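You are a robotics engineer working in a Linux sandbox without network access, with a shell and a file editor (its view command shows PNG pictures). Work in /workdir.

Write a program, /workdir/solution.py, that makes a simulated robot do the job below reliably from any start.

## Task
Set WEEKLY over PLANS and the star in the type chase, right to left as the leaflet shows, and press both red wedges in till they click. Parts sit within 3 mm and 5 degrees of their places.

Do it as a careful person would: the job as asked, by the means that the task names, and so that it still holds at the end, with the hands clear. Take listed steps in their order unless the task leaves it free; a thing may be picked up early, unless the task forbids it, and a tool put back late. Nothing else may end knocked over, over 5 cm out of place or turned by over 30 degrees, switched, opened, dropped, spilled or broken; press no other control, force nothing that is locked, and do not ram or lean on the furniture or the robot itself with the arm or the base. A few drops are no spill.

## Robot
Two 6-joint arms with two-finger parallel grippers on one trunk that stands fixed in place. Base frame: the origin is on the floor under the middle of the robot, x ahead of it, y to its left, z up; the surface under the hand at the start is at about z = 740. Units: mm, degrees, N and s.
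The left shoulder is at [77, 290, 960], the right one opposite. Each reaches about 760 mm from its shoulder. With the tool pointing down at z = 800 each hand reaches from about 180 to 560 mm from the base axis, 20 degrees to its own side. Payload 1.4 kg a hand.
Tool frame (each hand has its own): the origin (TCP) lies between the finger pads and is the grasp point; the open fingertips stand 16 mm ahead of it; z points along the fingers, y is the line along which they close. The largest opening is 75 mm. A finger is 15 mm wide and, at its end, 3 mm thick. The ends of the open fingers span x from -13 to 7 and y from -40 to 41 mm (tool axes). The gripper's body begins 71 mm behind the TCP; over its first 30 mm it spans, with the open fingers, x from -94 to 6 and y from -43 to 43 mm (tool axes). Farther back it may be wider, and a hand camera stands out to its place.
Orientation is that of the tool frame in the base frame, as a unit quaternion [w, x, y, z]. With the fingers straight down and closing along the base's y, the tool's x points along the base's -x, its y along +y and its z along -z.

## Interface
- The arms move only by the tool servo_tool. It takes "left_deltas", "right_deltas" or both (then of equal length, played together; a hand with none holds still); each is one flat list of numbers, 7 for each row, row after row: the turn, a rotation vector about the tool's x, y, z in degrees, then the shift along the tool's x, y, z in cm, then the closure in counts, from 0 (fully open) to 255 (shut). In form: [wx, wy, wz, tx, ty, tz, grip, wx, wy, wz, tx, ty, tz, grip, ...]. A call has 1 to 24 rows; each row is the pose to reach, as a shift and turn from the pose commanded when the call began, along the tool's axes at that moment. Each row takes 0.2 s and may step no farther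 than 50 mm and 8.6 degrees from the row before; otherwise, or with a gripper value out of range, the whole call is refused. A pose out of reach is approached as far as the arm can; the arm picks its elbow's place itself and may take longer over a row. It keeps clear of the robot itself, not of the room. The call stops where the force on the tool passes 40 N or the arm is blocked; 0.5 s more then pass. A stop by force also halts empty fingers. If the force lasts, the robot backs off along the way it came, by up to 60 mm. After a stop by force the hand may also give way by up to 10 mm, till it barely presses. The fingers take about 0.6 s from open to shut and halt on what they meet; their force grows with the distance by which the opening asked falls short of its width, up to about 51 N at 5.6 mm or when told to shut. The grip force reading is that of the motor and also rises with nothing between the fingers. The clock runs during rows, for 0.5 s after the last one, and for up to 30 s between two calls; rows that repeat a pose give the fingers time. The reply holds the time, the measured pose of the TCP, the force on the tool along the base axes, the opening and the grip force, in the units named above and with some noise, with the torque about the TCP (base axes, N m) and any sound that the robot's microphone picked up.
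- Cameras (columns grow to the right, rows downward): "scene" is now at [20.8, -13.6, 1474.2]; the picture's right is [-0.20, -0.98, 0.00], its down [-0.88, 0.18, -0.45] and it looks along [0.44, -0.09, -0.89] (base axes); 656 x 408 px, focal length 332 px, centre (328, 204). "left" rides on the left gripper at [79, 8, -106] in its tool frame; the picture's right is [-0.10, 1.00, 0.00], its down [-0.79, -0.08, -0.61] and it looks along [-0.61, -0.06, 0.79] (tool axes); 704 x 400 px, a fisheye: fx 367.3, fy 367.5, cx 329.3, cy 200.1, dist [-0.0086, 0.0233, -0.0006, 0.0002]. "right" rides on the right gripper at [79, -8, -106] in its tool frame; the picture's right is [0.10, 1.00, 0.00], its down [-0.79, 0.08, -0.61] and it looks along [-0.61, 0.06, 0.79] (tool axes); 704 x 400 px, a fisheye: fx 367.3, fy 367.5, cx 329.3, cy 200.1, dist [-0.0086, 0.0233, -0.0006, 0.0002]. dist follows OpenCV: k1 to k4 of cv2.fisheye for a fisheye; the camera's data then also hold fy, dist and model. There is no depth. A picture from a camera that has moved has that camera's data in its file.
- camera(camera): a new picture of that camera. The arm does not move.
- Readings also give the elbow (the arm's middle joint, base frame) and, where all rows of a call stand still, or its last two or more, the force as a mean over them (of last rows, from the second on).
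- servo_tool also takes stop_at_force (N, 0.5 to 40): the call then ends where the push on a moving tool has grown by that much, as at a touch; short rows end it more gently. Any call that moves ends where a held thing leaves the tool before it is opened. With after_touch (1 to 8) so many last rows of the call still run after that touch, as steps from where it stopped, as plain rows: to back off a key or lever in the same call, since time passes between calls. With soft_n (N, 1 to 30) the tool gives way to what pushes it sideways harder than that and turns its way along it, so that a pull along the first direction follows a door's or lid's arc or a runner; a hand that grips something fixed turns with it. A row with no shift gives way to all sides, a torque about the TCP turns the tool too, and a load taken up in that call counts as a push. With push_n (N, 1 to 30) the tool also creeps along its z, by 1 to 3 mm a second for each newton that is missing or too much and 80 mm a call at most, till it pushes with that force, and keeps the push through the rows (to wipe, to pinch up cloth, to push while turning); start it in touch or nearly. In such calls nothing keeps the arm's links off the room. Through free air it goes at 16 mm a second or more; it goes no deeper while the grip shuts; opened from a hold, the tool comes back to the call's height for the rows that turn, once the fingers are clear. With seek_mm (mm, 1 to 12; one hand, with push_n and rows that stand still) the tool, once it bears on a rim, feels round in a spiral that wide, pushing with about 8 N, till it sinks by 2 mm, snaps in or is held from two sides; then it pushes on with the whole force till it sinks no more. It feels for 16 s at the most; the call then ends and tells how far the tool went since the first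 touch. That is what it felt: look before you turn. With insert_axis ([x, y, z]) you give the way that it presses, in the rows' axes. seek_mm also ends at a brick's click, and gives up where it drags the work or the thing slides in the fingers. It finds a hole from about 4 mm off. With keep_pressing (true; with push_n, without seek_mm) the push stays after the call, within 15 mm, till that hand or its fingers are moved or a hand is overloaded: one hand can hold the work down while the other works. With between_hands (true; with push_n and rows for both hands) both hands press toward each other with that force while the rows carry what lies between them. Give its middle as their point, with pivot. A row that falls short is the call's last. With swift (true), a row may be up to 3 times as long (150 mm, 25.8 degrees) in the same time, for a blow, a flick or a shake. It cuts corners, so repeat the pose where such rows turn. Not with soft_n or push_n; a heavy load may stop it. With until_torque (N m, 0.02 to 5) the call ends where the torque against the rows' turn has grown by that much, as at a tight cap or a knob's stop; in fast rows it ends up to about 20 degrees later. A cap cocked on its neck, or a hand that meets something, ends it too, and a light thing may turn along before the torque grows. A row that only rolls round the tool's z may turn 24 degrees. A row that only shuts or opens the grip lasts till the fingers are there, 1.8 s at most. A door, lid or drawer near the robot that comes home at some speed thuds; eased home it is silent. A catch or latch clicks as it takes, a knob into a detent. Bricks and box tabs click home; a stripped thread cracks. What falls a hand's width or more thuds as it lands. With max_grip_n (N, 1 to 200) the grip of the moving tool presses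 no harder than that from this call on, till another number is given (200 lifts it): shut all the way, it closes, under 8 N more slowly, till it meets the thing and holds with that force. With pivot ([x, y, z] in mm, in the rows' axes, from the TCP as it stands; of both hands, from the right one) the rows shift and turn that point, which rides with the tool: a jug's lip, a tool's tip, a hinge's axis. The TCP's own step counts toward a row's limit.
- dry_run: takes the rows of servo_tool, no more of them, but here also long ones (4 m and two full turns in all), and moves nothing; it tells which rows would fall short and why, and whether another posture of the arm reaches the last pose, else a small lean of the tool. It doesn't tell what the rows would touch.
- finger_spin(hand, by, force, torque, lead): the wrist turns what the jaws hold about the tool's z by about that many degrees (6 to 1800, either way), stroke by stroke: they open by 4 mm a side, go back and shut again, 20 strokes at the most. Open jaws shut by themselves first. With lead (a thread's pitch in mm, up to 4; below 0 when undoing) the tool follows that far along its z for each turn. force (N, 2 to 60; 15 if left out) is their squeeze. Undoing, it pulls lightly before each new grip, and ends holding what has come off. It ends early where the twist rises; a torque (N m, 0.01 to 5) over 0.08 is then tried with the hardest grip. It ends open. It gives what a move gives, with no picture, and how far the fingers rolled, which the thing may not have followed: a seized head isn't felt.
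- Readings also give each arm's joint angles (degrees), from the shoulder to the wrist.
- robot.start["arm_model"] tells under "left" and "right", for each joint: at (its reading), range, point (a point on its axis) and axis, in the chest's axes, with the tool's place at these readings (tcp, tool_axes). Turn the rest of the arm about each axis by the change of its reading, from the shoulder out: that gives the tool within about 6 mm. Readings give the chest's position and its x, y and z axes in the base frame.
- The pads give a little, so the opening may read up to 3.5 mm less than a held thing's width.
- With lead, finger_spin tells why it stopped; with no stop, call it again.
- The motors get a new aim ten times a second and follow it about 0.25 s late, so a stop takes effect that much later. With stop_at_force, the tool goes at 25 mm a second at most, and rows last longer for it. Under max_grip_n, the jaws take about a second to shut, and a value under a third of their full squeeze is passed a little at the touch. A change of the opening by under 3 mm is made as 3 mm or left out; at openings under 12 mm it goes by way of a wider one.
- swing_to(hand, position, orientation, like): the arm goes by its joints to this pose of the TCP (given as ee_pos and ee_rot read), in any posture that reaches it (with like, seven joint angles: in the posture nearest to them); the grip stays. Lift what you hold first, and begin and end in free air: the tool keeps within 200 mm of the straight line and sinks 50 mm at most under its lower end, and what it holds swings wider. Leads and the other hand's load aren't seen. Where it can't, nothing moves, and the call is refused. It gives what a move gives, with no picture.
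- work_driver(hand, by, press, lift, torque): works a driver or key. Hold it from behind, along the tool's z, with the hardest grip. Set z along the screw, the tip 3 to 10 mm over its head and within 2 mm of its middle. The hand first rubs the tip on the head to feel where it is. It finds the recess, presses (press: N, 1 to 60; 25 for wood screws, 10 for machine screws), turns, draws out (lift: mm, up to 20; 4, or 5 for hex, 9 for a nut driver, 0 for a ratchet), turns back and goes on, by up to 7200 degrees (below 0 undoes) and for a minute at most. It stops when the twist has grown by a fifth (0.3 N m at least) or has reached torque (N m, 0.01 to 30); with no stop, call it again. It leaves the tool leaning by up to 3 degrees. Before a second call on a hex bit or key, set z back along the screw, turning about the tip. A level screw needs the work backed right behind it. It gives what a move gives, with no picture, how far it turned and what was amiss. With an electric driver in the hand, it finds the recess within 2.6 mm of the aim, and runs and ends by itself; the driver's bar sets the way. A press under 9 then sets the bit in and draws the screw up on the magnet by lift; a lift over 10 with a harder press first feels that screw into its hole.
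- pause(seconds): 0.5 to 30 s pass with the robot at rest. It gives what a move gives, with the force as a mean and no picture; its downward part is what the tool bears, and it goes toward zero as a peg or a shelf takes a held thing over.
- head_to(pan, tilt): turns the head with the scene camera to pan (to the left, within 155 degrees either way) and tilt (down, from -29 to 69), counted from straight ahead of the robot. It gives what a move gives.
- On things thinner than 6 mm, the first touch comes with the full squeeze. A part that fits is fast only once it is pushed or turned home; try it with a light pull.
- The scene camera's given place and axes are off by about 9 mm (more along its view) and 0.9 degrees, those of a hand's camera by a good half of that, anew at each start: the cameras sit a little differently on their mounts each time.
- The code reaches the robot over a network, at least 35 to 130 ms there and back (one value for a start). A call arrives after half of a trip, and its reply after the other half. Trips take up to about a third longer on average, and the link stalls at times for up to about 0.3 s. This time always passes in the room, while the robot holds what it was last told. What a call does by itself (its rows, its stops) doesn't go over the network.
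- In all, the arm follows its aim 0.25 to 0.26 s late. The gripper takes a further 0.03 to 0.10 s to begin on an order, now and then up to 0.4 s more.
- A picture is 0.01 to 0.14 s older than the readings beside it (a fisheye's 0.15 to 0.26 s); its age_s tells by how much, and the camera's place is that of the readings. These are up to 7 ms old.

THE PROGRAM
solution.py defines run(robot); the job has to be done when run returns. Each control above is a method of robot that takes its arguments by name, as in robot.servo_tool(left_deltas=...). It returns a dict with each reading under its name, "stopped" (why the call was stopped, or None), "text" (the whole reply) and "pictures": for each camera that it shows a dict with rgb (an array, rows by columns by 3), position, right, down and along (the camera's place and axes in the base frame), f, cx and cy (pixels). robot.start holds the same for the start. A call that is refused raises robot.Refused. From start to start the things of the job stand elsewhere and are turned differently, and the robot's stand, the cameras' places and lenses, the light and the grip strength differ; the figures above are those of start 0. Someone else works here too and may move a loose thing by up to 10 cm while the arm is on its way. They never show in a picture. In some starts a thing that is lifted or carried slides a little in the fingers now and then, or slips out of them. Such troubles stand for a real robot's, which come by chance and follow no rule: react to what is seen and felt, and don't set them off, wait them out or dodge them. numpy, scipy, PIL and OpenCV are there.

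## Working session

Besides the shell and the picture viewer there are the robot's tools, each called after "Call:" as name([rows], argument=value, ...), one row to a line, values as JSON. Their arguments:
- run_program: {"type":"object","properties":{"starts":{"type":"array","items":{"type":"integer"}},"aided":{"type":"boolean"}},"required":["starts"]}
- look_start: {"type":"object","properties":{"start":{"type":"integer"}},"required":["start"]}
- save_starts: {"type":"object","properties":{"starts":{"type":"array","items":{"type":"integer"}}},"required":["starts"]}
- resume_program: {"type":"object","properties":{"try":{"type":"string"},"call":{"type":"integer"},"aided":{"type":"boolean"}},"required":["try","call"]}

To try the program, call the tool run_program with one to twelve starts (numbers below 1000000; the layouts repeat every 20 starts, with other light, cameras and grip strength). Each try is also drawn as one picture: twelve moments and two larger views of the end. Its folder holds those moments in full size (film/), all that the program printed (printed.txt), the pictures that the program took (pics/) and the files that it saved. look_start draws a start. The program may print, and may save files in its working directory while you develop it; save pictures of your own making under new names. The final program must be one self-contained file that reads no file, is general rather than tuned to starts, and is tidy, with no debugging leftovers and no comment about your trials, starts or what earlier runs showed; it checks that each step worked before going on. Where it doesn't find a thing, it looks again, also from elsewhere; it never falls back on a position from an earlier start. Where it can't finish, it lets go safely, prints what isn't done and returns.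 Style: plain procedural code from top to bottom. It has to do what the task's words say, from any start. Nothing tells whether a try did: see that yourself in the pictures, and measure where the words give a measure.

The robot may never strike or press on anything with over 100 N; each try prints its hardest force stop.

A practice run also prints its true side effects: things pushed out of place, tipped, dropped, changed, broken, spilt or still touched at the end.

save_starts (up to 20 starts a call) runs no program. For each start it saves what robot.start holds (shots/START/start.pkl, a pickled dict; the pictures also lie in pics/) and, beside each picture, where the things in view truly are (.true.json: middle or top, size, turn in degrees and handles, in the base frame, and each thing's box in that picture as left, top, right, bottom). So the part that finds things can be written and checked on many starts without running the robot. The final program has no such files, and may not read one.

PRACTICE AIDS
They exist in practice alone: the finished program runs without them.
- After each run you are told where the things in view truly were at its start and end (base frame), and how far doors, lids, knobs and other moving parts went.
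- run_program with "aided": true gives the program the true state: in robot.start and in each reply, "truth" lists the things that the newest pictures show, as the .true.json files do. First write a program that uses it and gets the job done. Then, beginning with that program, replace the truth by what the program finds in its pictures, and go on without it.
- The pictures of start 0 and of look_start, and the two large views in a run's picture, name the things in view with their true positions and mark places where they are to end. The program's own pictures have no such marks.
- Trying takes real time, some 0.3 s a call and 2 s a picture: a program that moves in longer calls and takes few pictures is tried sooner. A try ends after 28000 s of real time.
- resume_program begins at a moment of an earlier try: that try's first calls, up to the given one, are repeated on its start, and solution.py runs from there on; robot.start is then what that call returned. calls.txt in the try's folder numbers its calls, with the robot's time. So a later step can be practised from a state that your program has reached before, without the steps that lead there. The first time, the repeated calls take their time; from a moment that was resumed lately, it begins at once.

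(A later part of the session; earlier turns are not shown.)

```bash
cd /workdir/runs; cut -c1-190 010_start1/notes.txt | sed 's/  */ /g' | head -150
```

```text
 47.1 #25 p10 cal left 8 1.08 [ 0.1 0.9 0.2 -2.7 -0.7 -2.8 -0. -0.5 -0. -9.8 -0.9 4.1] [ 0.4 0.3 -0. 3.5 -1.2 0.2] [ 0. 0. -55.7 388.1 -29.8 760. ]
 90.9 #45 p19 cal right 8 1.21 [ 0.2 1. 0.9 3.6 -0.8 -1.8 -0. -0.9 0. 19.2 0.3 0.8] [-0.3 0. 0.1 1.8 1.1 6.8] [ 0. 0. -55.8 389.1 -27.5 760. ]
 100.5 #48 p20 survey right [387.7 78. 911. ] 134.22 
 104.1 #50 p21 survey right [ 374.5 -134.6 909. ] 102.52 L S
 107.9 #52 p22 survey right [227.6 82.4 911. ] 72.09 L S wedge wedge W N T
 116.9 #55 p23 survey right [ 444.8 -501.1 909. ] 66.12 L S wedge wedge W N T R A K E L
 120.3 #57 p24 survey right [ 533.8 -345.2 909. ] 33.96 L wedge wedge W N T E M A K R L S
 131.9 #61 p25 survey left [397.9 382.7 904. ] 30.99 L wedge wedge N E M A K R L S * E W T
 135.8 #63 p26 survey left [382.1 135.2 904. ] 38.18 L N E M A K R L S * E W T wedge wedge Y
 144.3 #66 p27 survey left [440.2 495. 904. ] 21.39 L N E M A K R L S W wedge wedge Y T * E
 152.6 #69 p28 survey left [209.3 57.5 904. ] 16.86 L N E M A K R L S W wedge Y T * E wedge
 157.4 #71 p29 survey left [393.2 298.9 904. ] 11.39 L N E M A K R L S wedge Y wedge * W T E P
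 157.4 #71 p29 ===== W left 2.18 [ 0.2 0.4 -26.9 330. 336. 757.6] lean 17.59 None
 165.2 #74 p30 sight 0.57 [-0.1 0.2 -0. -1. -0. 1. ] T[[-0.1 2.3 -0.4 -0.6] tilt 0]
 173.7 #80 p30 down [-0.3 -0.4 0.5 -2.4 0.9 -0.6]
 175.0 #81 p30 grip 23.00 [-0.3 -0.4 0.5 -2.2 1.2 -0.7]
 180.8 #84 p31 inhand 0.30 [-0.2 -0.2 0. 0.6 0.4 0.6] 0.30 [-0.2 -0.2 0. 0.4 0.5 0.7] T[[ 0.7 0.2 1.4 -1.2] tilt 1]
 180.8 #84 p31 chase 0.75 169.14 [-0.1 -0.1 -0.2 1.4 -0.5 -0.7] [0.2 0.1 0.2]
 186.5 #88 p31 over [ 0.5 0.1 -0. 0.1 -0.1 -1. ]
 190.1 #89 p31 home [-0.5 -0.2 0. -4.5 -0.9 11.3] [4.9, -2.7, 4.6]
 193.1 #90 p31 wiggled [-0.2 -0.4 0.3 -3.6 -0.8 11.2] [-5.5, 5.6, 6.8]
 197.2 #94 p32 inhand 0.32 [-0.2 0.1 0.1 -0.2 0. 0.1] 0.32 [-0.2 0.3 0.1 -0.7 0.1 0.5] T[[ 0.6 0.2 -0.3 -1.6] tilt 1]
 197.2 #94 p32 chase 0.77 173.31 [-0.1 -0.1 0.2 -0.8 1. -0.1] [0.2 0.1 0.2]
 200.8 #96 p32 over [-0.8 0.3 0.2 -0.2 0.3 0.5]
 204.3 #97 p32 home [ 1.2 -0.1 0.3 -5.6 2.7 11.6] [-7.7, 6.5, 5.9]
 207.3 #98 p32 wiggled [ 0.6 -1.6 0.3 0.2 3.5 12.6] [0.9, -0.8, 3.6]
 211.5 #102 p33 inhand 0.33 [-0.1 -0.1 0.1 0.3 -0.1 -0.2] 0.35 [-0. -0.6 0.1 1.6 -0.2 -1.1] T[[ 0.6 0.6 0.5 -1.5] tilt 1]
 211.5 #102 p33 chase 0.76 178.10 [ 0.1 -0.1 -0.1 0.6 -0.5 0.4] [0.2 0.1 0.2]
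 214.8 #104 p33 over [ 0.6 -0.3 -0.2 -0.6 -0.3 -1.2]
 218.4 #105 p33 home [-0.2 0.3 -0.1 -5.6 -0.1 1.2] [5.3, -4.7, 1.9]
 220.3 #106 p33 slide [-0.2 0.7 0. -2.2 1.1 1.5] [-7.2, 7.1, 3.1]
 225.0 #110 p34 chase 0.72 171.18 [-0. 0. -0.1 0.3 -0.5 -0. ] [0.2 0.1 0.2]
 225.0 #110 p34 RESULT W 0.51 [-0.1 -0. -0.1 -0.1 0.6 0.6] 0.55 [ 0.8 0.1 0.6 -0.5 0.8 1. ] T[[-0. -0.4 -1.1 0.5] tilt 0]
 225.0 #110 p34 ===== E right 1.20 [ 0.4 0.2 150. 444.9 -386.2 757.1] lean 0.30 None
 236.6 #115 p35 sight 0.68 [-0.2 1.3 0.7 2.5 0.7 2. ] T[[-0.8 -1.4 -2.7 -1.1] tilt 0]
 241.5 #118 p35 down [-0. -0.5 0.4 -0.7 -0.2 -0.3]
 242.9 #119 p35 grip 23.20 [ 0. -0.4 0.4 -0.5 0.2 -0.2]
 252.1 #123 p36 inhand 0.52 [-0.1 0.2 -0. 0.3 0.2 0.2] 0.63 [-0.1 5.9 0. 0.8 0.2 1.1] T[[-0.1 -0.9 0.8 -0.7] tilt 1]
 252.1 #123 p36 chase 0.66 196.15 [-0.1 -0. 0.4 -2.5 0.2 0.7] [0.1 0.1 0.1]
 255.6 #125 p36 over [ 0.1 -0.2 0. -0.1 -0.2 -0.8]
 259.1 #126 p36 home [-0.3 -1. -0.2 -4.1 -1.3 13.3] [3.0, 3.2, 5.7]
 262.1 #127 p36 wiggled [ 0. -1.3 0.5 -4.4 -1.3 11.5] [-5.6, -3.9, 9.6]
 266.5 #131 p37 inhand 0.62 [-0. 0.6 0. -0.2 0. -0.2] 0.62 [-0. 0.6 0. -0.3 0. -0.3] T[[ 0.1 -1.6 1.2 -3.1] tilt 6]
 266.5 #131 p37 chase 0.68 172.52 [ 0.1 -0.2 -0. 1.4 -0.1 1.5] [0.1 0.1 0.2]
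 269.9 #133 p37 over [ 0.2 -0.2 0.1 0.2 -0.9 -0.2]
 273.5 #134 p37 home [ 0.8 -0.7 0.4 -4.8 2.6 10.1] [-5.8, -3.7, 6.8]
 276.6 #135 p37 wiggled [ 0.8 -0.8 0.3 -4.2 3.6 9.9] [-4.3, -3.7, 7.2]
 280.8 #139 p38 inhand 0.62 [-0. -0. 0. -0.1 -0. -0.3] 0.63 [-0. -0.2 0. -0.2 -0. -0.5] T[[ 0.1 -1.5 0.8 -3.2] tilt 7]
 280.8 #139 p38 chase 0.68 170.15 [ 0.1 -0. 0.1 -0.1 0.2 -0.3] [0.2 0.1 0.2]
 282.9 #140 p38 over [ 0.3 -0.2 -0.1 -0.1 -0.8 0.4]
 286.4 #141 p38 home [-0.1 -0.7 -0.2 -4.2 -0. 1.7] [4.6, 3.7, 2.4]
 288.4 #142 p38 slide [ 0. 0. 0.7 -3.5 0.2 1.5] [1.9, 4.2, 3.1]
 293.4 #146 p39 chase 0.70 168.23 [-0. 0.1 -0.2 0.7 0.5 0.3] [0.2 0.1 0.2]
 293.4 #146 p39 RESULT E 0.72 [-0.1 0.2 0.1 -4.3 0.1 0.4] 0.73 [ 0.1 0.1 0.1 -3.9 0.1 1.1] T[[-0. -5. -0.4 0.5] tilt 0]
 293.4 #146 p39 ===== E left 6.18 [ 0.1 -0.4 118.4 433.6 386.3 757.1] lean 12.27 None
 310.7 #153 p40 sight 0.67 [ 0.4 -1.1 -0.1 -1.5 0.8 2.5] T[[ 0.8 0.1 -0.6 -1.5] tilt 0]
 315.3 #156 p40 down [-0.3 0.2 0. 1.1 0.3 -0.3]
 316.7 #157 p40 grip 23.00 [-0.3 0. 0.2 1.1 0.4 -0.2]
 326.7 #161 p41 inhand 0.45 [-0.1 -0.8 -0.1 -0. 0.5 -0.2] 0.51 [-0.1 -6.8 -0. -1.2 0.7 0.8] T[[ 0.6 0.9 1.3 -2. ] tilt 2]
 326.7 #161 p41 chase 0.77 184.44 [ 0.1 0.2 -0.1 -0.7 -0.8 -2.4] [0.3 0.1 0.2]
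 333.8 #166 p41 over [ 0.3 -0.2 -0.2 0.9 -0.3 0. ]
 337.3 #167 p41 home [-0.7 -0. -0.1 -4.8 -1.5 12.8] [4.4, -2.4, 5.4]
 340.5 #168 p41 wiggled [-0.6 -0.6 0.5 -3.8 -0.8 11.9] [-4.8, 4.4, 7.6]
 344.7 #172 p42 inhand 0.39 [-0. -0.2 -0.1 0.1 -0. -0.2] 0.49 [-0.1 -5.6 -0. -0.1 0. -0.3] T[[ 0.5 0.3 1. -2.5] tilt 3]
 344.7 #172 p42 chase 0.81 183.71 [ 0.2 0. -0.1 0.3 0.1 0.5] [0.3 0. 0.2]
 350.5 #176 p42 over [-0.8 0.7 -0. -0.8 0.1 -1.5]
 354.3 #177 p42 home [ 0.9 -0.6 -0. -2. 1.5 11. ] [-5.2, 4.6, 5.7]
 357.3 #178 p42 wiggled [ 0.4 -1.1 0.5 -1.2 1.8 12. ] [1.0, -1.2, 4.4]
 361.4 #182 p43 inhand 0.40 [-0.1 -0.2 -0. 0. -0. 0. ] 0.49 [-0.1 -5.1 0. -0.8 0. 0.5] T[[ 0.4 0.2 1.1 -0.8] tilt 3]
 361.4 #182 p43 chase 0.82 182.97 [-0.1 0. -0.1 0.5 -0.7 -0.6] [0.3 0. 0.2]
 368.3 #187 p43 over [-0.1 -0.4 -0.1 -0.7 0.3 -1.8]
 372.0 #188 p43 home [-0.7 -0.6 -0.3 -2.9 -1.9 12.6] [4.3, -4.1, 5.5]
 375.0 #189 p43 wiggled [-0.9 -0.8 0.6 -2.4 -1. 11.9] [-3.4, 3.4, 8.1]
 379.2 #193 p44 inhand 0.49 [ 0. -1.8 -0.1 -0.1 -0. -0.3] 0.57 [-0. -5.1 -0. -0.9 0.1 0.6] T[[ 0.5 0.2 0.1 -1.7] tilt 4]
 379.2 #193 p44 chase 0.80 176.17 [ 0. -0.1 0.1 0.1 0.9 0.4] [0.3 0. 0.2]
 382.7 #195 p44 over [-0.2 -0.3 0.1 -1.4 0.2 -1.6]
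 386.4 #196 p44 home [ 0.2 -0.4 0.3 -3. 0.8 2.2] [-5.5, 5.2, 2.4]
 388.6 #197 p44 slide [-0.2 1.6 0.4 -3.7 0.5 2.4] [-5.9, 6.5, 3.1]
 393.4 #201 p45 chase 0.79 195.04 [-0.2 -0.1 0.1 -0.4 -0.2 -0.3] [0.3 0. 0.2]
 393.4 #201 p45 RESULT E 0.50 [-1. 0.1 0.1 -0.6 0.4 0.8] 0.59 [ 0.7 6.2 -0. -3.7 1. 4.1] T[[-0. -2.6 -0.6 0.5] tilt 0]
 393.4 #201 p45 ===== K right 1.32 [ 0.1 0.1 -78.1 310.7 -371.3 758.6] lean 6.12 None
 405.2 #206 p46 sight 0.68 [-0.3 -0.6 0.4 -1.5 -5.1 1.7] T[[-0.3 0.2 4.7 -2.2] tilt 0]
 410.1 #209 p46 down [ 0.3 -0.2 0.3 -1.3 -0.7 1.3]
 411.5 #210 p46 grip 23.20 [ 0.2 0.1 0.1 -1.4 -1. 1.1]
 417.5 #213 p47 inhand 0.51 [-0.1 -1.3 0. -0.8 -0.2 0.6] 0.59 [-0.1 -2. 0. -1.6 -0.3 2.1] T[[-0.4 1.3 1.2 -0.4] tilt 1]
 417.5 #213 p47 chase 0.66 101.02 [ 0.2 0. 0.2 -2.7 -0.9 0. ] [0.8 0.1 0.4]
 422.0 #216 p47 over [-0.4 0.2 -0.1 0.1 -0.1 1.3]
 425.4 #217 p47 home [-0.4 -0.2 -0.3 -5.1 0.4 12.2] [4.4, 1.3, 5.3]
 428.4 #218 p47 wiggled [ 0.6 0.2 0.2 -5.9 1.2 2.4] [2.8, 1.9, 3.9]
 430.2 #219 p47 slide [0.8 0.3 0.2 0.5 1.5 3.2] [-0.6, 0.9, 0.1]
 435.1 #223 p48 chase 0.64 127.16 [-0.1 -0. -0.1 2.1 0.1 0.8] [0.3 0.1 0.2]
 435.1 #223 p48 RESULT K 0.65 [-0.3 0.3 -0.2 -0.2 0.7 0.6] 0.66 [-1. 0.1 -0.3 -0.7 0.5 1.7] T[[-0. -0.6 0.4 0.5] tilt 0]
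 435.1 #223 p48 ===== L right 1.17 [ -0.1 -0. 8.9 310.2 -318.4 758.9] lean 5.98 None
 441.1 #226 p49 sight 0.61 [-0.1 0.2 -0.3 -6.1 -0.3 2. ] T[[-0.6 5.1 1.9 -2.8] tilt 0]
 444.7 #228 p49 down [ 0.1 0.4 -0. 0.6 0.7 0. ]
 446.1 #229 p49 grip 23.20 [ 0.1 0.4 -0.3 0.9 0.9 0.3]
 453.2 #233 p50 inhand 0.40 [-0. 0. 0. -0.8 -0.2 -0.2] 0.44 [-0. -1.6 0. -1.7 -0.3 1.2] T[[-0.1 0.5 0.6 -1.4] tilt 0]
 453.2 #233 p50 chase 0.68 140.62 [ 0.2 0.2 0.1 -1.4 0.7 0.7] [0.1 0.1 0.3]
 455.4 #234 p50 over [-0.6 -0.1 0. -1. -0.4 0.9]
 458.9 #235 p50 home [-0.4 0. 0.1 -4.9 -0.5 10.8] [3.4, 1.9, 4.9]
 461.9 #236 p50 wiggled [ 0.1 0.4 0.5 -4.9 1. 0.7] [1.9, 1.2, 2.2]
 463.8 #237 p50 slide [ 0.1 0.6 0.4 -1. 0.5 1.2] [-2.1, -0.4, -0.7]
 468.5 #241 p51 chase 0.61 170.68 [-0. 0.4 -0.3 1.7 -0.4 0.1] [0.1 0.1 0.1]
 468.5 #241 p51 RESULT L 0.59 [-0.4 1. 0.3 -1.3 0.2 0.3] 0.61 [-0.8 1.2 0.3 -1.6 0.2 0.9] T[[-0. -0.7 -0.2 0.5] tilt 0]
 468.5 #241 p51 ===== Y right 2.71 [ 0.3 -0.2 96.4 331.7 172.9 757.7] lean 18.32 None
 476.9 #244 p52 sight 0.72 [ 0.1 -0.2 0.5 3.7 -1.8 1.7] T[[ 0.1 -2.8 0.4 -1.4] tilt 0]
 485.4 #250 p52 down [ 0.2 -0.4 -0.2 -5.4 -2.7 -7.3]
 498.0 #256 p53 survey right [281.3 98. 909. ] 15.37 M S wedge wedge T P * A R L N Y
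 498.0 #256 p53 ===== Y right 2.84 [ 0.3 -0.4 97. 333.7 174.5 757.1] lean 18.42 None
 506.9 #259 p54 sight 0.71 [ 0.3 -0.1 -0.5 0.7 -0. 2.7] T[[ 0.5 -1.1 0.7 -1.8] tilt 0]
 513.9 #264 p54 down [ 0.2 0. -0.1 2.8 1.2 2.8]
 515.3 #265 p54 grip 23.20 [ 0.2 0. -0.1 2.7 1. 2.7]
 525.5 #269 p55 inhand 0.49 [ 0. -1. 0. -0.2 0. -0.2] 0.58 [ 0. 0.2 -0. -2.8 -0.2 1.5] T[[ 0.7 -1.5 1.3 -0.7] tilt 1]
 525.5 #269 p55 chase 0.63 193.44 [-0.4 -0.3 0. 0.2 -0.3 -0.7] [0.1 0.1 0.2]
 532.5 #274 p55 over [-0.7 -0.2 -0. 0.4 -0.4 1.8]
 535.9 #275 p55 home [-0. -0.3 -0.2 -4. 1.5 0.2] [3.2, 5.3, 1.5]
 537.7 #276 p55 slide [ 0.3 0.3 0.9 -2.1 0.9 -0.4] [2.0, 6.2, 1.4]
 542.6 #280 p56 chase 0.62 224.53 [-0. -0.1 -0. 0.6 0.4 0.4] [0.1 0. 0.1]
 542.6 #280 p56 RESULT Y 0.52 [ 0.1 -0.3 0.2 -1.9 0.2 0.6] 0.55 [ 0.4 -0.1 0.6 -3.2 0.2 1.9] T[[-0. -1.3 0.5 0.5] tilt 0]
 542.6 #280 p56 ===== P left 2.17 [ 0.1 0.6 20. 397.5 340.2 758.7] lean 17.38 None
 556.3 #286 p57 sight 0.72 [-0.1 -2.3 0.6 -0.2 0.8 -0. ] T[[ 0.4 0.5 -1.1 -0.7] tilt 0]
 560.9 #289 p57 down [ 0.1 0.3 -0.3 1.1 -0.7 1.1]
 562.3 #290 p57 grip 23.20 [ 0.1 0.3 0.1 1. -0.4 1.1]
 568.4 #293 p58 inhand 0.47 [-0.2 0.2 0. -0.4 0.6 0.1] 0.47 [-0.2 0.2 0. -0.7 0.6 0.3] T[[-0.4 -0.9 1.8 -1.2] tilt 2]
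 568.4 #293 p58 chase 0.71 127.16 [ 0.1 0.1 -0. -0.3 0.1 0.1] [0.1 0.1 0.2]
 576.6 #299 p58 over [-0.1 -0.3 -0. -1.5 0.6 -1.8]
 580.4 #300 p58 home [ 0.6 -0.3 0. -4.5 0.9 0.7] [-3.9, 4.6, 2.4]
 582.1 #301 p58 slide [ 0.3 1. 0. -1.6 0.7 0.8] [-5.8, 8.4, 3.4]
 587.1 #305 p59 chase 0.65 116.12 [ 0.1 0. -0. -0. 0.1 -0. ] [0.2 0.1 0.2]
 587.1 #305 p59 RESULT P 0.44 [-0.8 -1. 0.9 -0.7 -0.2 0.9] 0.53 [-1.9 -2.1 0.3 -1.8 -0.3 2.4] T[[-1. -0.9 -0.7 0.5] tilt 0]
 587.1 #305 p59 ===== L right 10.00 [ 0.2 -0. 96.6 232.9 -216.5 760.4] lean 30.14 None
 600.6 #310 p60 sight 0.69 [-0. 0.1 0.1 2.3 1.4 1.3] T[[ 0.3 -0.3 -5.7 -3.7] tilt 0]
 609.0 #316 p60 down [ 0.3 -0.1 -0. -1.3 -2. -0.4]
 610.4 #317 p60 grip 23.20 [ 0.2 -0.1 -0.2 -0.4 -1.8 -0.2]
 622.1 #322 p61 inhand 0.30 [ 0. -0.1 -0. 0.1 -0. 0. ] 0.65 [-0. 2. -0. 1.1 0.2 3.6] T[[ 0.1 1.3 2.4 -0.6] tilt 2]
 622.1 #322 p61 chase 0.67 95.90 [-0.2 0.2 0.3 -1.4 -1. 0. ] [0.1 0.1 0.4]
 627.9 #326 p61 over [-0. 0. 0.1 -1.2 0.3 -1. ]
 631.5 #327 p61 home [ 0.9 -2.2 1. -7.6 2.9 13.5] [-4.8, -3.5, 7.2]
 634.5 #328 p61 wiggled [ 1.3 -3.1 1.4 -6.1 3.8 12.9] [-4.4, -1.9, 10.1]
 638.7 #332 p62 inhand 0.69 [-0. -0. -0. 0. 0.1 0.1] 0.69 [-0. -0.2 -0. 0. 0.1 0.7] T[[ 0.2 -0.9 2. -6. ] tilt 3]
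 638.7 #332 p62 chase 0.68 119.08 [-0.1 -0. 0.1 1.5 0.3 1.3] [0.1 0.1 0.3]
 642.0 #334 p62 over [ 0.4 0.2 -0. 0.7 0.9 -0.4]
 645.5 #335 p62 home [ 0.1 -2.2 1.3 -5.5 0.9 12.9] [1.1, 2.4, -0.3]
 648.5 #336 p62 wiggled [ 0. -1.8 1.1 -6.2 -0.6 4. ] [-4.1, -3.6, 5.5]
 652.9 #340 p63 inhand 0.67 [ 0. -0. -0. 0. 0. 0.2] 0.69 [-0. 0.3 -0. -0.1 0.1 0.7] T[[ 0.1 -1.3 1.6 -5.6] tilt 3]
 652.9 #340 p63 chase 0.71 116.32 [-0.1 0. 0. 0.1 0.3 0.1] [0.1 0.1 0.4]
 656.4 #342 p63 over [-0.1 -0.3 0.2 -1.1 -0.3 -0.8]
 660.0 #343 p63 home [ 0.5 -2.1 1. -5.9 1.2 12.6] [-3.9, -3.6, 5.9]
 663.0 #344 p63 wiggled [ 0.9 -2.5 1.2 -4.9 2.1 12.1] [-4.0, -2.2, 7.5]
 667.1 #348 p64 inhand 0.70 [ 0. -0. -0. 0. 0. 0.] 0.72 [-0. -2.7 0.1 0.5 0.1 1.3] T[[ 0. 0.1 2. -6.4] tilt 3]
```

View /workdir/runs/010_start1/film.png

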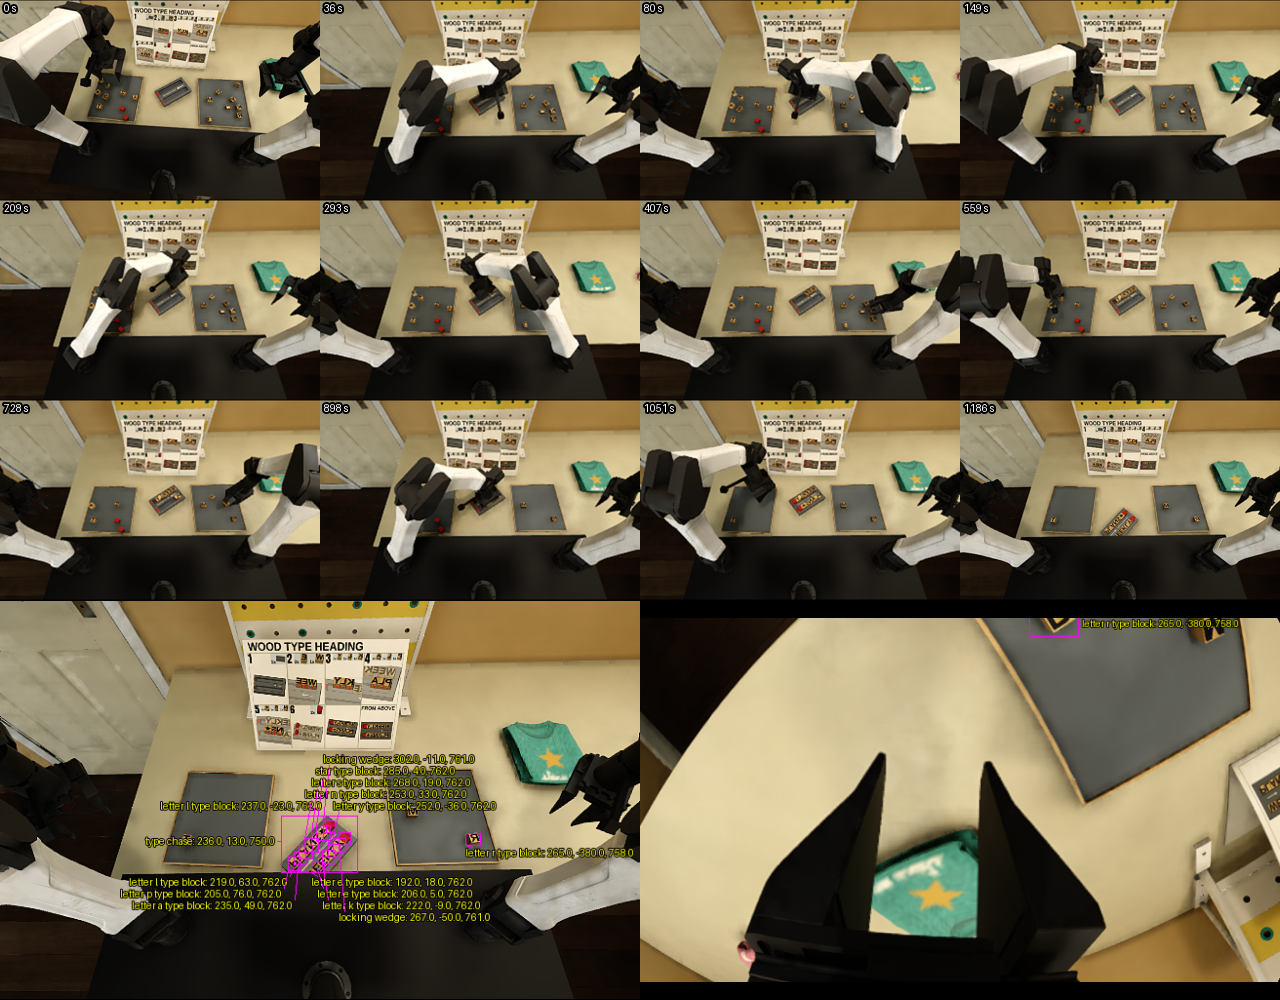

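```bash
cd /workdir/runs; cut -c1-170 010_start1/notes.txt | sed 's/  */ /g' | awk '/===== wedge/{f=1} f' | grep -v -E " (chase|over|survey) " | head -64; echo; grep -E " (home|wiggled) " 010_start1/notes.txt | awk '{print $4}' | sort | uniq -c
```

```text
 934.2 #489 p86 ===== wedge left 2.00 [ 0. 0.2 -16.9 265.3 232.9 756.6] lean 6.19 None
 940.9 #492 p87 sight 0.75 [ 0.1 1.3 -0. -2.4 -0.5 1. ] T[[179.9 3.1 0.8 -1.5] tilt 0]
 944.4 #494 p87 down [-0.2 0.3 0. 1. -0.3 0.2]
 945.8 #495 p87 grip 23.20 [-0.1 0.3 0.2 0.3 -1. 0.1]
 950.7 #498 p88 inhand 0.45 [-0. -0.9 -0. 0.7 -0. 0.7] 0.50 [ 0. -1.7 -0. 0.5 -0. 1.1] T[[179.6 2.1 2.1 0.1] tilt 2]
 956.4 #500 p88 home [ 0.3 0.1 -0. -0.1 -0.4 1.4] [4.7, -4.5, 2.3]
 957.8 #501 p88 press 10 [ 0.4 0.1 -0. 0.1 -0.4 1.2] [1.3, 0.4, 7.6]
 959.4 #502 p88 press 20 [ 0.3 0.1 -0.1 0.3 -0.8 0.8] [-0.5, 0.2, 10.6]
 961.1 #503 p88 press 35 [ 0.5 0.1 0.1 -0. 0.4 0.3] [0.1, -0.5, 15.5]
 961.1 #504 p88 !! servo_tool None ['heard: snap']
 963.0 #504 p88 press 50 [ 0.4 0.1 0.2 -0.3 1. -1.5] [-1.5, 0.8, 22.1]
 964.8 #505 p88 press 65 [ 0.3 0.8 0.2 0.1 0.9 -2.5] [-4.3, 3.0, 25.1]
 969.9 #509 p89 RESULT wedge 0.54 [-0.2 2.5 -0.2 -1.8 -0.1 0.1] 0.66 [-2.1 3.5 -1. -2.2 -0.3 0.7] T[[179. -1. 0.4 0.5] tilt 0]
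 973.7 #511 p90 inspect wedge left [(np.float64(0.51), [0, 0, 1]), (np.float64(0.4), [0, 0, -1]), (np.float64(0.37), [0, 0, -1]), (np.float64(0.33), [-1, 0, 0])]
 979.9 #514 p91 inspect wedge left [(np.float64(1.17), [0, 0, 1]), (np.float64(0.89), [0, 0, 1]), (np.float64(0.83), [0, 0, -1]), (np.float64(0.76), [0, 1, 0])]
 979.9 #514 p91 ===== wedge left 3.24 [ -0. -0. -38.5 218.8 206.6 757.1] lean 11.95 None
 986.6 #517 p92 sight 0.71 [-0. 0.3 -0.9 -0.8 -0.1 -1.1] T[[-179.5 2.9 1.1 0. ] tilt 0]
 993.7 #522 p92 down [ 0. -0.8 0.3 -1.6 -0.6 -2.7]
 995.1 #523 p92 grip 23.20 [-0.2 -0.9 0.3 -1.7 -0.7 -2.8]
1000.5 #526 p93 inhand 0.45 [ 0. 1.4 -0.1 -0.1 0. 0.2] 0.45 [-0. 1.1 0. -1.2 0. 2.9] T[[-179.7 1.2 1.1 1.1] tilt 0]
1008.9 #530 p93 home [ 0.3 -0.1 -0. 0.8 -0.2 -1. ] [-5.4, 5.6, 2.3]
1010.2 #531 p93 press 10 [ 0.2 -0.3 0.1 1.1 0.1 -1.4] [0.0, -0.4, 6.1]
1011.8 #532 p93 press 20 [ 0.2 -0.4 0.1 1.3 0.2 -2.3] [-0.2, 0.5, 8.9]
1013.6 #533 p93 press 35 [ 0.1 -0.3 0.2 1.1 0.8 -2.7] [-2.6, 1.9, 14.7]
1013.6 #534 p93 !! servo_tool None ['heard: snap']
1015.4 #534 p93 press 50 [ 0.2 0. -0. 1. -0.2 -4.4] [-1.4, 1.2, 20.0]
1017.2 #535 p93 press 65 [ 0. 0.8 0.2 1.6 0.9 -5. ] [-2.6, 2.8, 23.7]
1022.2 #539 p94 RESULT wedge 0.56 [ 0.3 0.6 0.5 -1.3 -0. 0.1] 0.73 [ 0.1 4.9 0.3 -2.5 0. 0.8] T[[-180. -1. 0.1 0.5] tilt 0]
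1025.9 #541 p95 inspect wedge left [(np.float64(0.3), [-1, 0, 0]), (np.float64(0.29), [-1, 0, 0]), (np.float64(0.28), [0, 1, 0]), (np.float64(0.27), [0, 0, 1])]
1032.5 #544 p96 inspect wedge left [(np.float64(0.6), [0, 0, 1]), (np.float64(0.52), [-1, 0, 0]), (np.float64(0.51), [-1, 0, 0]), (np.float64(0.47), [0, 1, 0])]
1044.6 #548 p97 inspect wedge left [(np.float64(0.92), [0, 0, 1]), (np.float64(0.88), [1, 0, 0]), (np.float64(0.74), [-1, 0, 0]), (np.float64(0.69), [-1, 0, 0])]
1044.6 #548 p97 ===== wedge right 3.10 [ 0. 0. 122.6 325.6 12.9 760.8] lean 0.02 None
1065.6 #555 p98 sight 0.51 [ 0.1 1.1 1.9 -3.4 -1.7 -0.1] T[[ 0.5 -1.5 -0.4 0.3] tilt 0]
1069.4 #557 p98 down [ 0.3 -0.2 0. -0.2 0.5 -1.1]
1070.7 #558 p98 grip 23.30 [ 0.3 -0.2 0. -0.2 0.4 -1. ]
1072.1 #560 p98 !! servo_tool None ['heard: pop']
1085.3 #565 p99 inhand 0.04 [-0. -0.1 0. 0. 0. 0. ] 0.32 [-0. 3.8 0. -5.9 -0.1 1.2] T[[ 3.9 -5.5 0.2 -2.9] tilt 5]
1113.5 #579 p103 inhand 0.21 [ 0. -0.4 -0. 0.4 0. -0.4] 0.35 [ -0. -11.3 0. 2.5 -0. -2.1] T[[ 1.2 1.5 -1.1 -2.1] tilt 2]
1120.9 #582 p103 home [-0.6 1.7 0.3 -1.2 -1.6 10.5] [-4.7, -3.0, 7.9]
1123.9 #583 p103 wiggled [-0.6 1.9 0.1 -1. -1.6 10. ] [-4.6, -3.7, 11.3]
1128.0 #587 p104 inhand 0.23 [ 0. 0.3 -0. 0. 0.1 0.3] 0.54 [ 0. 11.8 0. -0.1 0.2 -0.7] T[[ 1.1 0.5 -0.7 -1.1] tilt 10]
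1134.3 #589 p104 home [ 0.5 0.1 -0.3 -0.4 1.6 8.2] [2.1, 3.1, 5.5]
1137.3 #590 p104 wiggled [ 0.5 0.8 -0.3 -0.2 1.9 6.9] [-3.4, -3.3, 10.0]
1141.4 #594 p105 inhand 0.28 [-0. -0.3 0. -0. 0.1 -0. ] 0.36 [ -0. -10.5 0. 0.6 0. -0. ] T[[ 0.8 -0.9 -0.5 0.7] tilt 2]
1147.1 #596 p105 home [-0.1 0.6 0. -1.8 -0.1 -0.3] [-3.5, -4.4, 4.2]
1148.5 #597 p105 press 10 [-0. 0.7 0. -1.5 0.4 -0.7] [-1.8, -1.5, 8.2]
1150.1 #598 p105 press 20 [ 0. 0.8 0. -1.6 0.3 -1.7] [-3.0, -1.9, 14.1]
1150.1 #599 p105 !! servo_tool None ['heard: snap']
1151.9 #599 p105 press 35 [ 0.1 1. 0. -1.9 0.7 -3.5] [-5.2, -4.8, 23.4]
1153.7 #600 p105 press 50 [ 0.7 1.2 -0. -2. 2.5 -7.8] [-7.3, -5.3, 30.5]
1155.5 #601 p105 press 65 [ 0.8 1.7 0.1 -1.4 2.7 -9.5] [-8.6, -6.6, 37.8]
1160.4 #605 p106 RESULT wedge 0.66 [-0.3 0.8 0.5 -1.2 0.1 -0.5] 0.70 [ 0.1 1.2 0.8 -0.8 0.2 -1.4] T[[ 1. -0.4 -0.3 0.5] tilt 0]
1178.0 #612 p107 RESULT W 0.56 [-1. 0. 0.1 -0.2 0.1 0. ] 0.66 [ 4. 1.2 -0. -0.4 1. -0.3] T[[ 0. -0.5 -0.2 0.5] tilt 0]
1178.0 #612 p107 RESULT E 0.58 [ 0.8 -0. -0.2 -0.2 -0. 0.2] 0.76 [ 4. 0.2 -0.3 0.1 0.4 1.4] T[[ 0. -0.3 -0.3 0.5] tilt 0]
1178.0 #612 p107 RESULT E 0.61 [ 0.8 0. 0. -1.3 0.2 0.2] 0.79 [ 4.2 1.8 0.3 -0.9 0.7 1.2] T[[ 0. 0.2 -0. 0.5] tilt 0]
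1178.0 #612 p107 RESULT K 0.62 [ 0.5 0.2 -0. -0.3 0.3 0.1] 0.75 [ 0.7 2.7 0.4 -0. 0. 2. ] T[[ 0. -0.3 -0.3 0.5] tilt 0]
1178.0 #612 p107 RESULT L 0.56 [ 0. 0.2 -0.3 -0.8 0.1 0.1] 0.67 [-2. 2. 0.2 -0.6 -0.4 1.3] T[[ 0. -0.9 0. 0.5] tilt 0]
1178.0 #612 p107 RESULT Y 0.72 [ 0.8 0.1 -0.3 -1.3 0.3 0. ] 0.82 [ 3.5 -0.8 -1.1 0.3 0.3 2.3] T[[ 0. -1.1 -0.3 0.5] tilt 0]
1178.0 #612 p107 RESULT P 0.44 [ 0.2 0.1 -0. -1.9 0.2 0. ] 0.54 [ 1.1 3.8 0.4 -2.4 0.6 0.6] T[[ 0. -0. -0. 0.5] tilt 0]
1178.0 #612 p107 RESULT L 0.66 [-2. -0.2 0.5 -0.7 0.1 -0.3] 0.72 [-1.8 -2.1 0.3 -0.3 0.2 -0.2] T[[ 0. -0.4 0.3 0.5] tilt 0]
1178.0 #612 p107 RESULT A 0.65 [-1.9 0. 0.4 -1.3 0.1 -0.1] 0.72 [-0.2 0.3 0. -1.2 0.5 0.6] T[[ 0. -1.2 -0. 0.5] tilt 0]
1178.0 #612 p107 RESULT N 0.63 [-1.2 -0.1 0.2 -1.1 -0.3 0.2] 0.75 [-1. -0.4 0.1 -0.1 0. 2.6] T[[ 0. -1.6 -0.2 0.5] tilt 0]
1178.0 #612 p107 RESULT S 0.60 [-0.7 -0.1 0.2 -1.1 -0. -0.2] 0.75 [-3.2 -2.2 0.3 -0.9 -0.5 -0.4] T[[ 0. -0.9 0.2 0.5] tilt 0]
1178.0 #612 p107 RESULT * 0.74 [-0.7 -0.3 0.5 -1.1 0.1 0. ] 0.83 [-0.8 -0.9 0.5 -0.8 0.2 0.3] T[[ 0. -1.3 -0. 0.5] tilt 0]

     30 home
     16 wiggled
```

```bash
cd /workdir/runs; cut -c1-150 010_start10/notes.txt | sed 's/  */ /g' | awk '/===== L/{f=1} f' | grep -v -E " (chase|over|survey) " | head -40
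```

```text
 418.2 #201 p49 ===== L right 2.66 [ -0.1 0.7 28.8 295.1 -429.1 758.5] lean 11.29 None
 424.2 #204 p50 sight 0.64 [ 0.4 -1.4 -0. -0.7 0.4 0.4] T[[ 0.2 -0. 4.7 -1. ] tilt 0]
 429.2 #207 p50 down [ 0.1 -0.1 -0.5 -0.9 0.1 -0.1]
 430.7 #208 p50 grip 23.00 [ 0.1 -0.1 -0.5 -1. -0. -0.2]
 437.6 #212 p51 inhand 0.47 [-0. -0.8 0.1 0.5 -0.6 0.6] 0.51 [-0. -2.5 0.1 0. -0.7 1.1] T[[-0.4 1.7 -0.6 -1.2] tilt 1]
 446.1 #216 p51 home [-1.2 -0.1 0. -4.1 -2.5 9.7] [0.2, 1.2, 14.3]
 449.2 #217 p51 wiggled [-0.9 -0.4 -0. -2.6 -1.5 9.8] [-3.8, -3.5, 11.4]
 453.4 #221 p52 inhand 0.42 [-0. 0.7 0. -0.3 -0.1 0.7] 0.45 [-0. 0.5 0. -0.9 -0.1 1.3] T[[-0.8 1.8 0.8 -0.8] tilt 1]
 459.5 #223 p52 home [ 1.3 -0.4 0. -3.7 2.9 10.8] [-6.1, -6.4, 9.2]
 462.5 #224 p52 wiggled [ 1. -0.5 0.4 -1.5 2.3 10.1] [-0.9, -2.3, 14.1]
 466.8 #228 p53 inhand 0.37 [ 0. -1.2 -0. -0.1 -0. -0.3] 0.43 [ 0. -4.2 -0. -1. -0. 0.6] T[[-0.9 1.5 0.5 -2.1] tilt 1]
 474.0 #231 p53 home [-1.7 0. 0.1 -4.1 -1. 10.3] [-0.6, 0.3, 14.4]
 477.1 #232 p53 wiggled [-0.7 -0.5 0. -2.2 -1.5 10.2] [-3.2, -4.7, 12.7]
 481.4 #236 p54 inhand 0.39 [-0. -0.3 0. -0. -0. 0.1] 0.39 [ 0. -2.5 -0. -0.8 -0. 0.9] T[[-0.7 1.2 0. -2. ] tilt 2]
 487.5 #238 p54 home [ 1.2 -0.2 -0.1 -4.2 2.9 10.8] [-4.0, -3.8, 8.4]
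 490.6 #239 p54 wiggled [ 1. -0.3 0.1 -2.9 1.8 9.8] [-0.8, -0.5, 14.4]
 503.6 #246 p54 ===== L right 2.65 [ 0.5 -0.1 -19.7 397.4 -381.4 757.9] lean 12.06 None
 509.4 #249 p55 sight 0.66 [-0.3 -0.6 -0.2 -0.1 1. 1.3] T[[-0.1 -2.1 0.8 -1.2] tilt 0]
 512.9 #251 p55 down [ 0. 0.4 0.2 0.5 -0.6 -0. ]
 514.3 #252 p55 grip 23.00 [-0. 0.3 -0.2 0.2 -0.5 -0.1]
 519.6 #255 p56 inhand 0.45 [-0. -0.8 0.1 -0.1 -0.7 -0.2] 0.49 [-0. -2.8 0.1 -0.6 -0.8 0.2] T[[ 0.3 0.9 -0.4 -1. ] tilt 1]
 526.9 #258 p56 home [-1.7 0. 0.3 -4.2 -1. 9.4] [-0.4, -0.1, 13.3]
 529.9 #259 p56 wiggled [-1. -0.4 0. -2.8 -1.1 9.6] [-4.7, -5.0, 11.1]
 534.2 #263 p57 inhand 0.37 [-0.1 -0.3 0.1 0. -0.1 0.1] 0.38 [-0.1 -3.3 0. -0.6 -0.2 0.6] T[[-0.5 1. 1.5 -0.4] tilt 2]
 541.5 #266 p57 home [ 1.1 -0.2 0.2 -3. 3.1 10.3] [-4.7, -4.9, 9.3]
 544.5 #267 p57 wiggled [ 0.9 -0.6 -0. -2. 3.5 9.9] [-2.0, -1.7, 13.8]
 548.8 #271 p58 inhand 0.40 [-0. -0.5 0.1 -0.2 0. 0.2] 0.42 [-0.1 -3. 0. -1.1 -0.1 1.1] T[[-0.9 1.2 0.2 -0.9] tilt 2]
 554.8 #273 p58 home [-1.9 0.1 0.2 -3.6 -1.3 9.6] [-2.2, -0.5, 13.2]
 557.8 #274 p58 wiggled [-1.3 -0.6 0.2 -2.2 -2.1 9.7] [-4.1, -4.4, 10.8]
 562.3 #278 p59 inhand 0.42 [-0.1 -0.7 0.1 -0. -0. -0. ] 0.45 [-0. -4.8 -0. -0.8 -0.1 0.6] T[[-0.3 0.8 0.8 -1.1] tilt 2]
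 568.3 #280 p59 home [ 1.3 -0.3 0.2 -2.3 2.3 10.3] [-3.7, -5.4, 8.4]
 571.3 #281 p59 wiggled [ 1. -0.6 0. -1.4 3.2 9.8] [-0.8, -0.6, 14.2]
 587.6 #290 p60 ===== L left 2.59 [ -0.1 -0.1 38.4 321.5 85. 751.9] lean 11.94 None
 598.8 #294 p61 not there
 606.1 #298 p62 inspect L left [(np.float64(0.38), [0, 1, 0]), (np.float64(0.3), [-1, 0, 0]), (np.float64(0.29), [0, -1, 0]), (np.float64(0.29), [0, -
 612.1 #301 p63 inspect L left [(np.float64(0.45), [0, -1, 0]), (np.float64(0.44), [0, -1, 0]), (np.float64(0.39), [1, 0, 0]), (np.float64(0.38), [1, 
 623.8 #305 p64 inspect L left [(np.float64(0.49), [0, 1, 0]), (np.float64(0.47), [0, -1, 0]), (np.float64(0.45), [0, -1, 0]), (np.float64(0.44), [-1,
 627.7 #307 p65 ===== L left 2.59 [ -0. -0.1 38.9 305.6 59.3 758.2] lean 11.95 None
 637.6 #310 p66 not there
 644.1 #313 p67 ===== L left 2.59 [ 0. 0.1 33.8 323.1 59.6 751.7] lean 12.06 None
```

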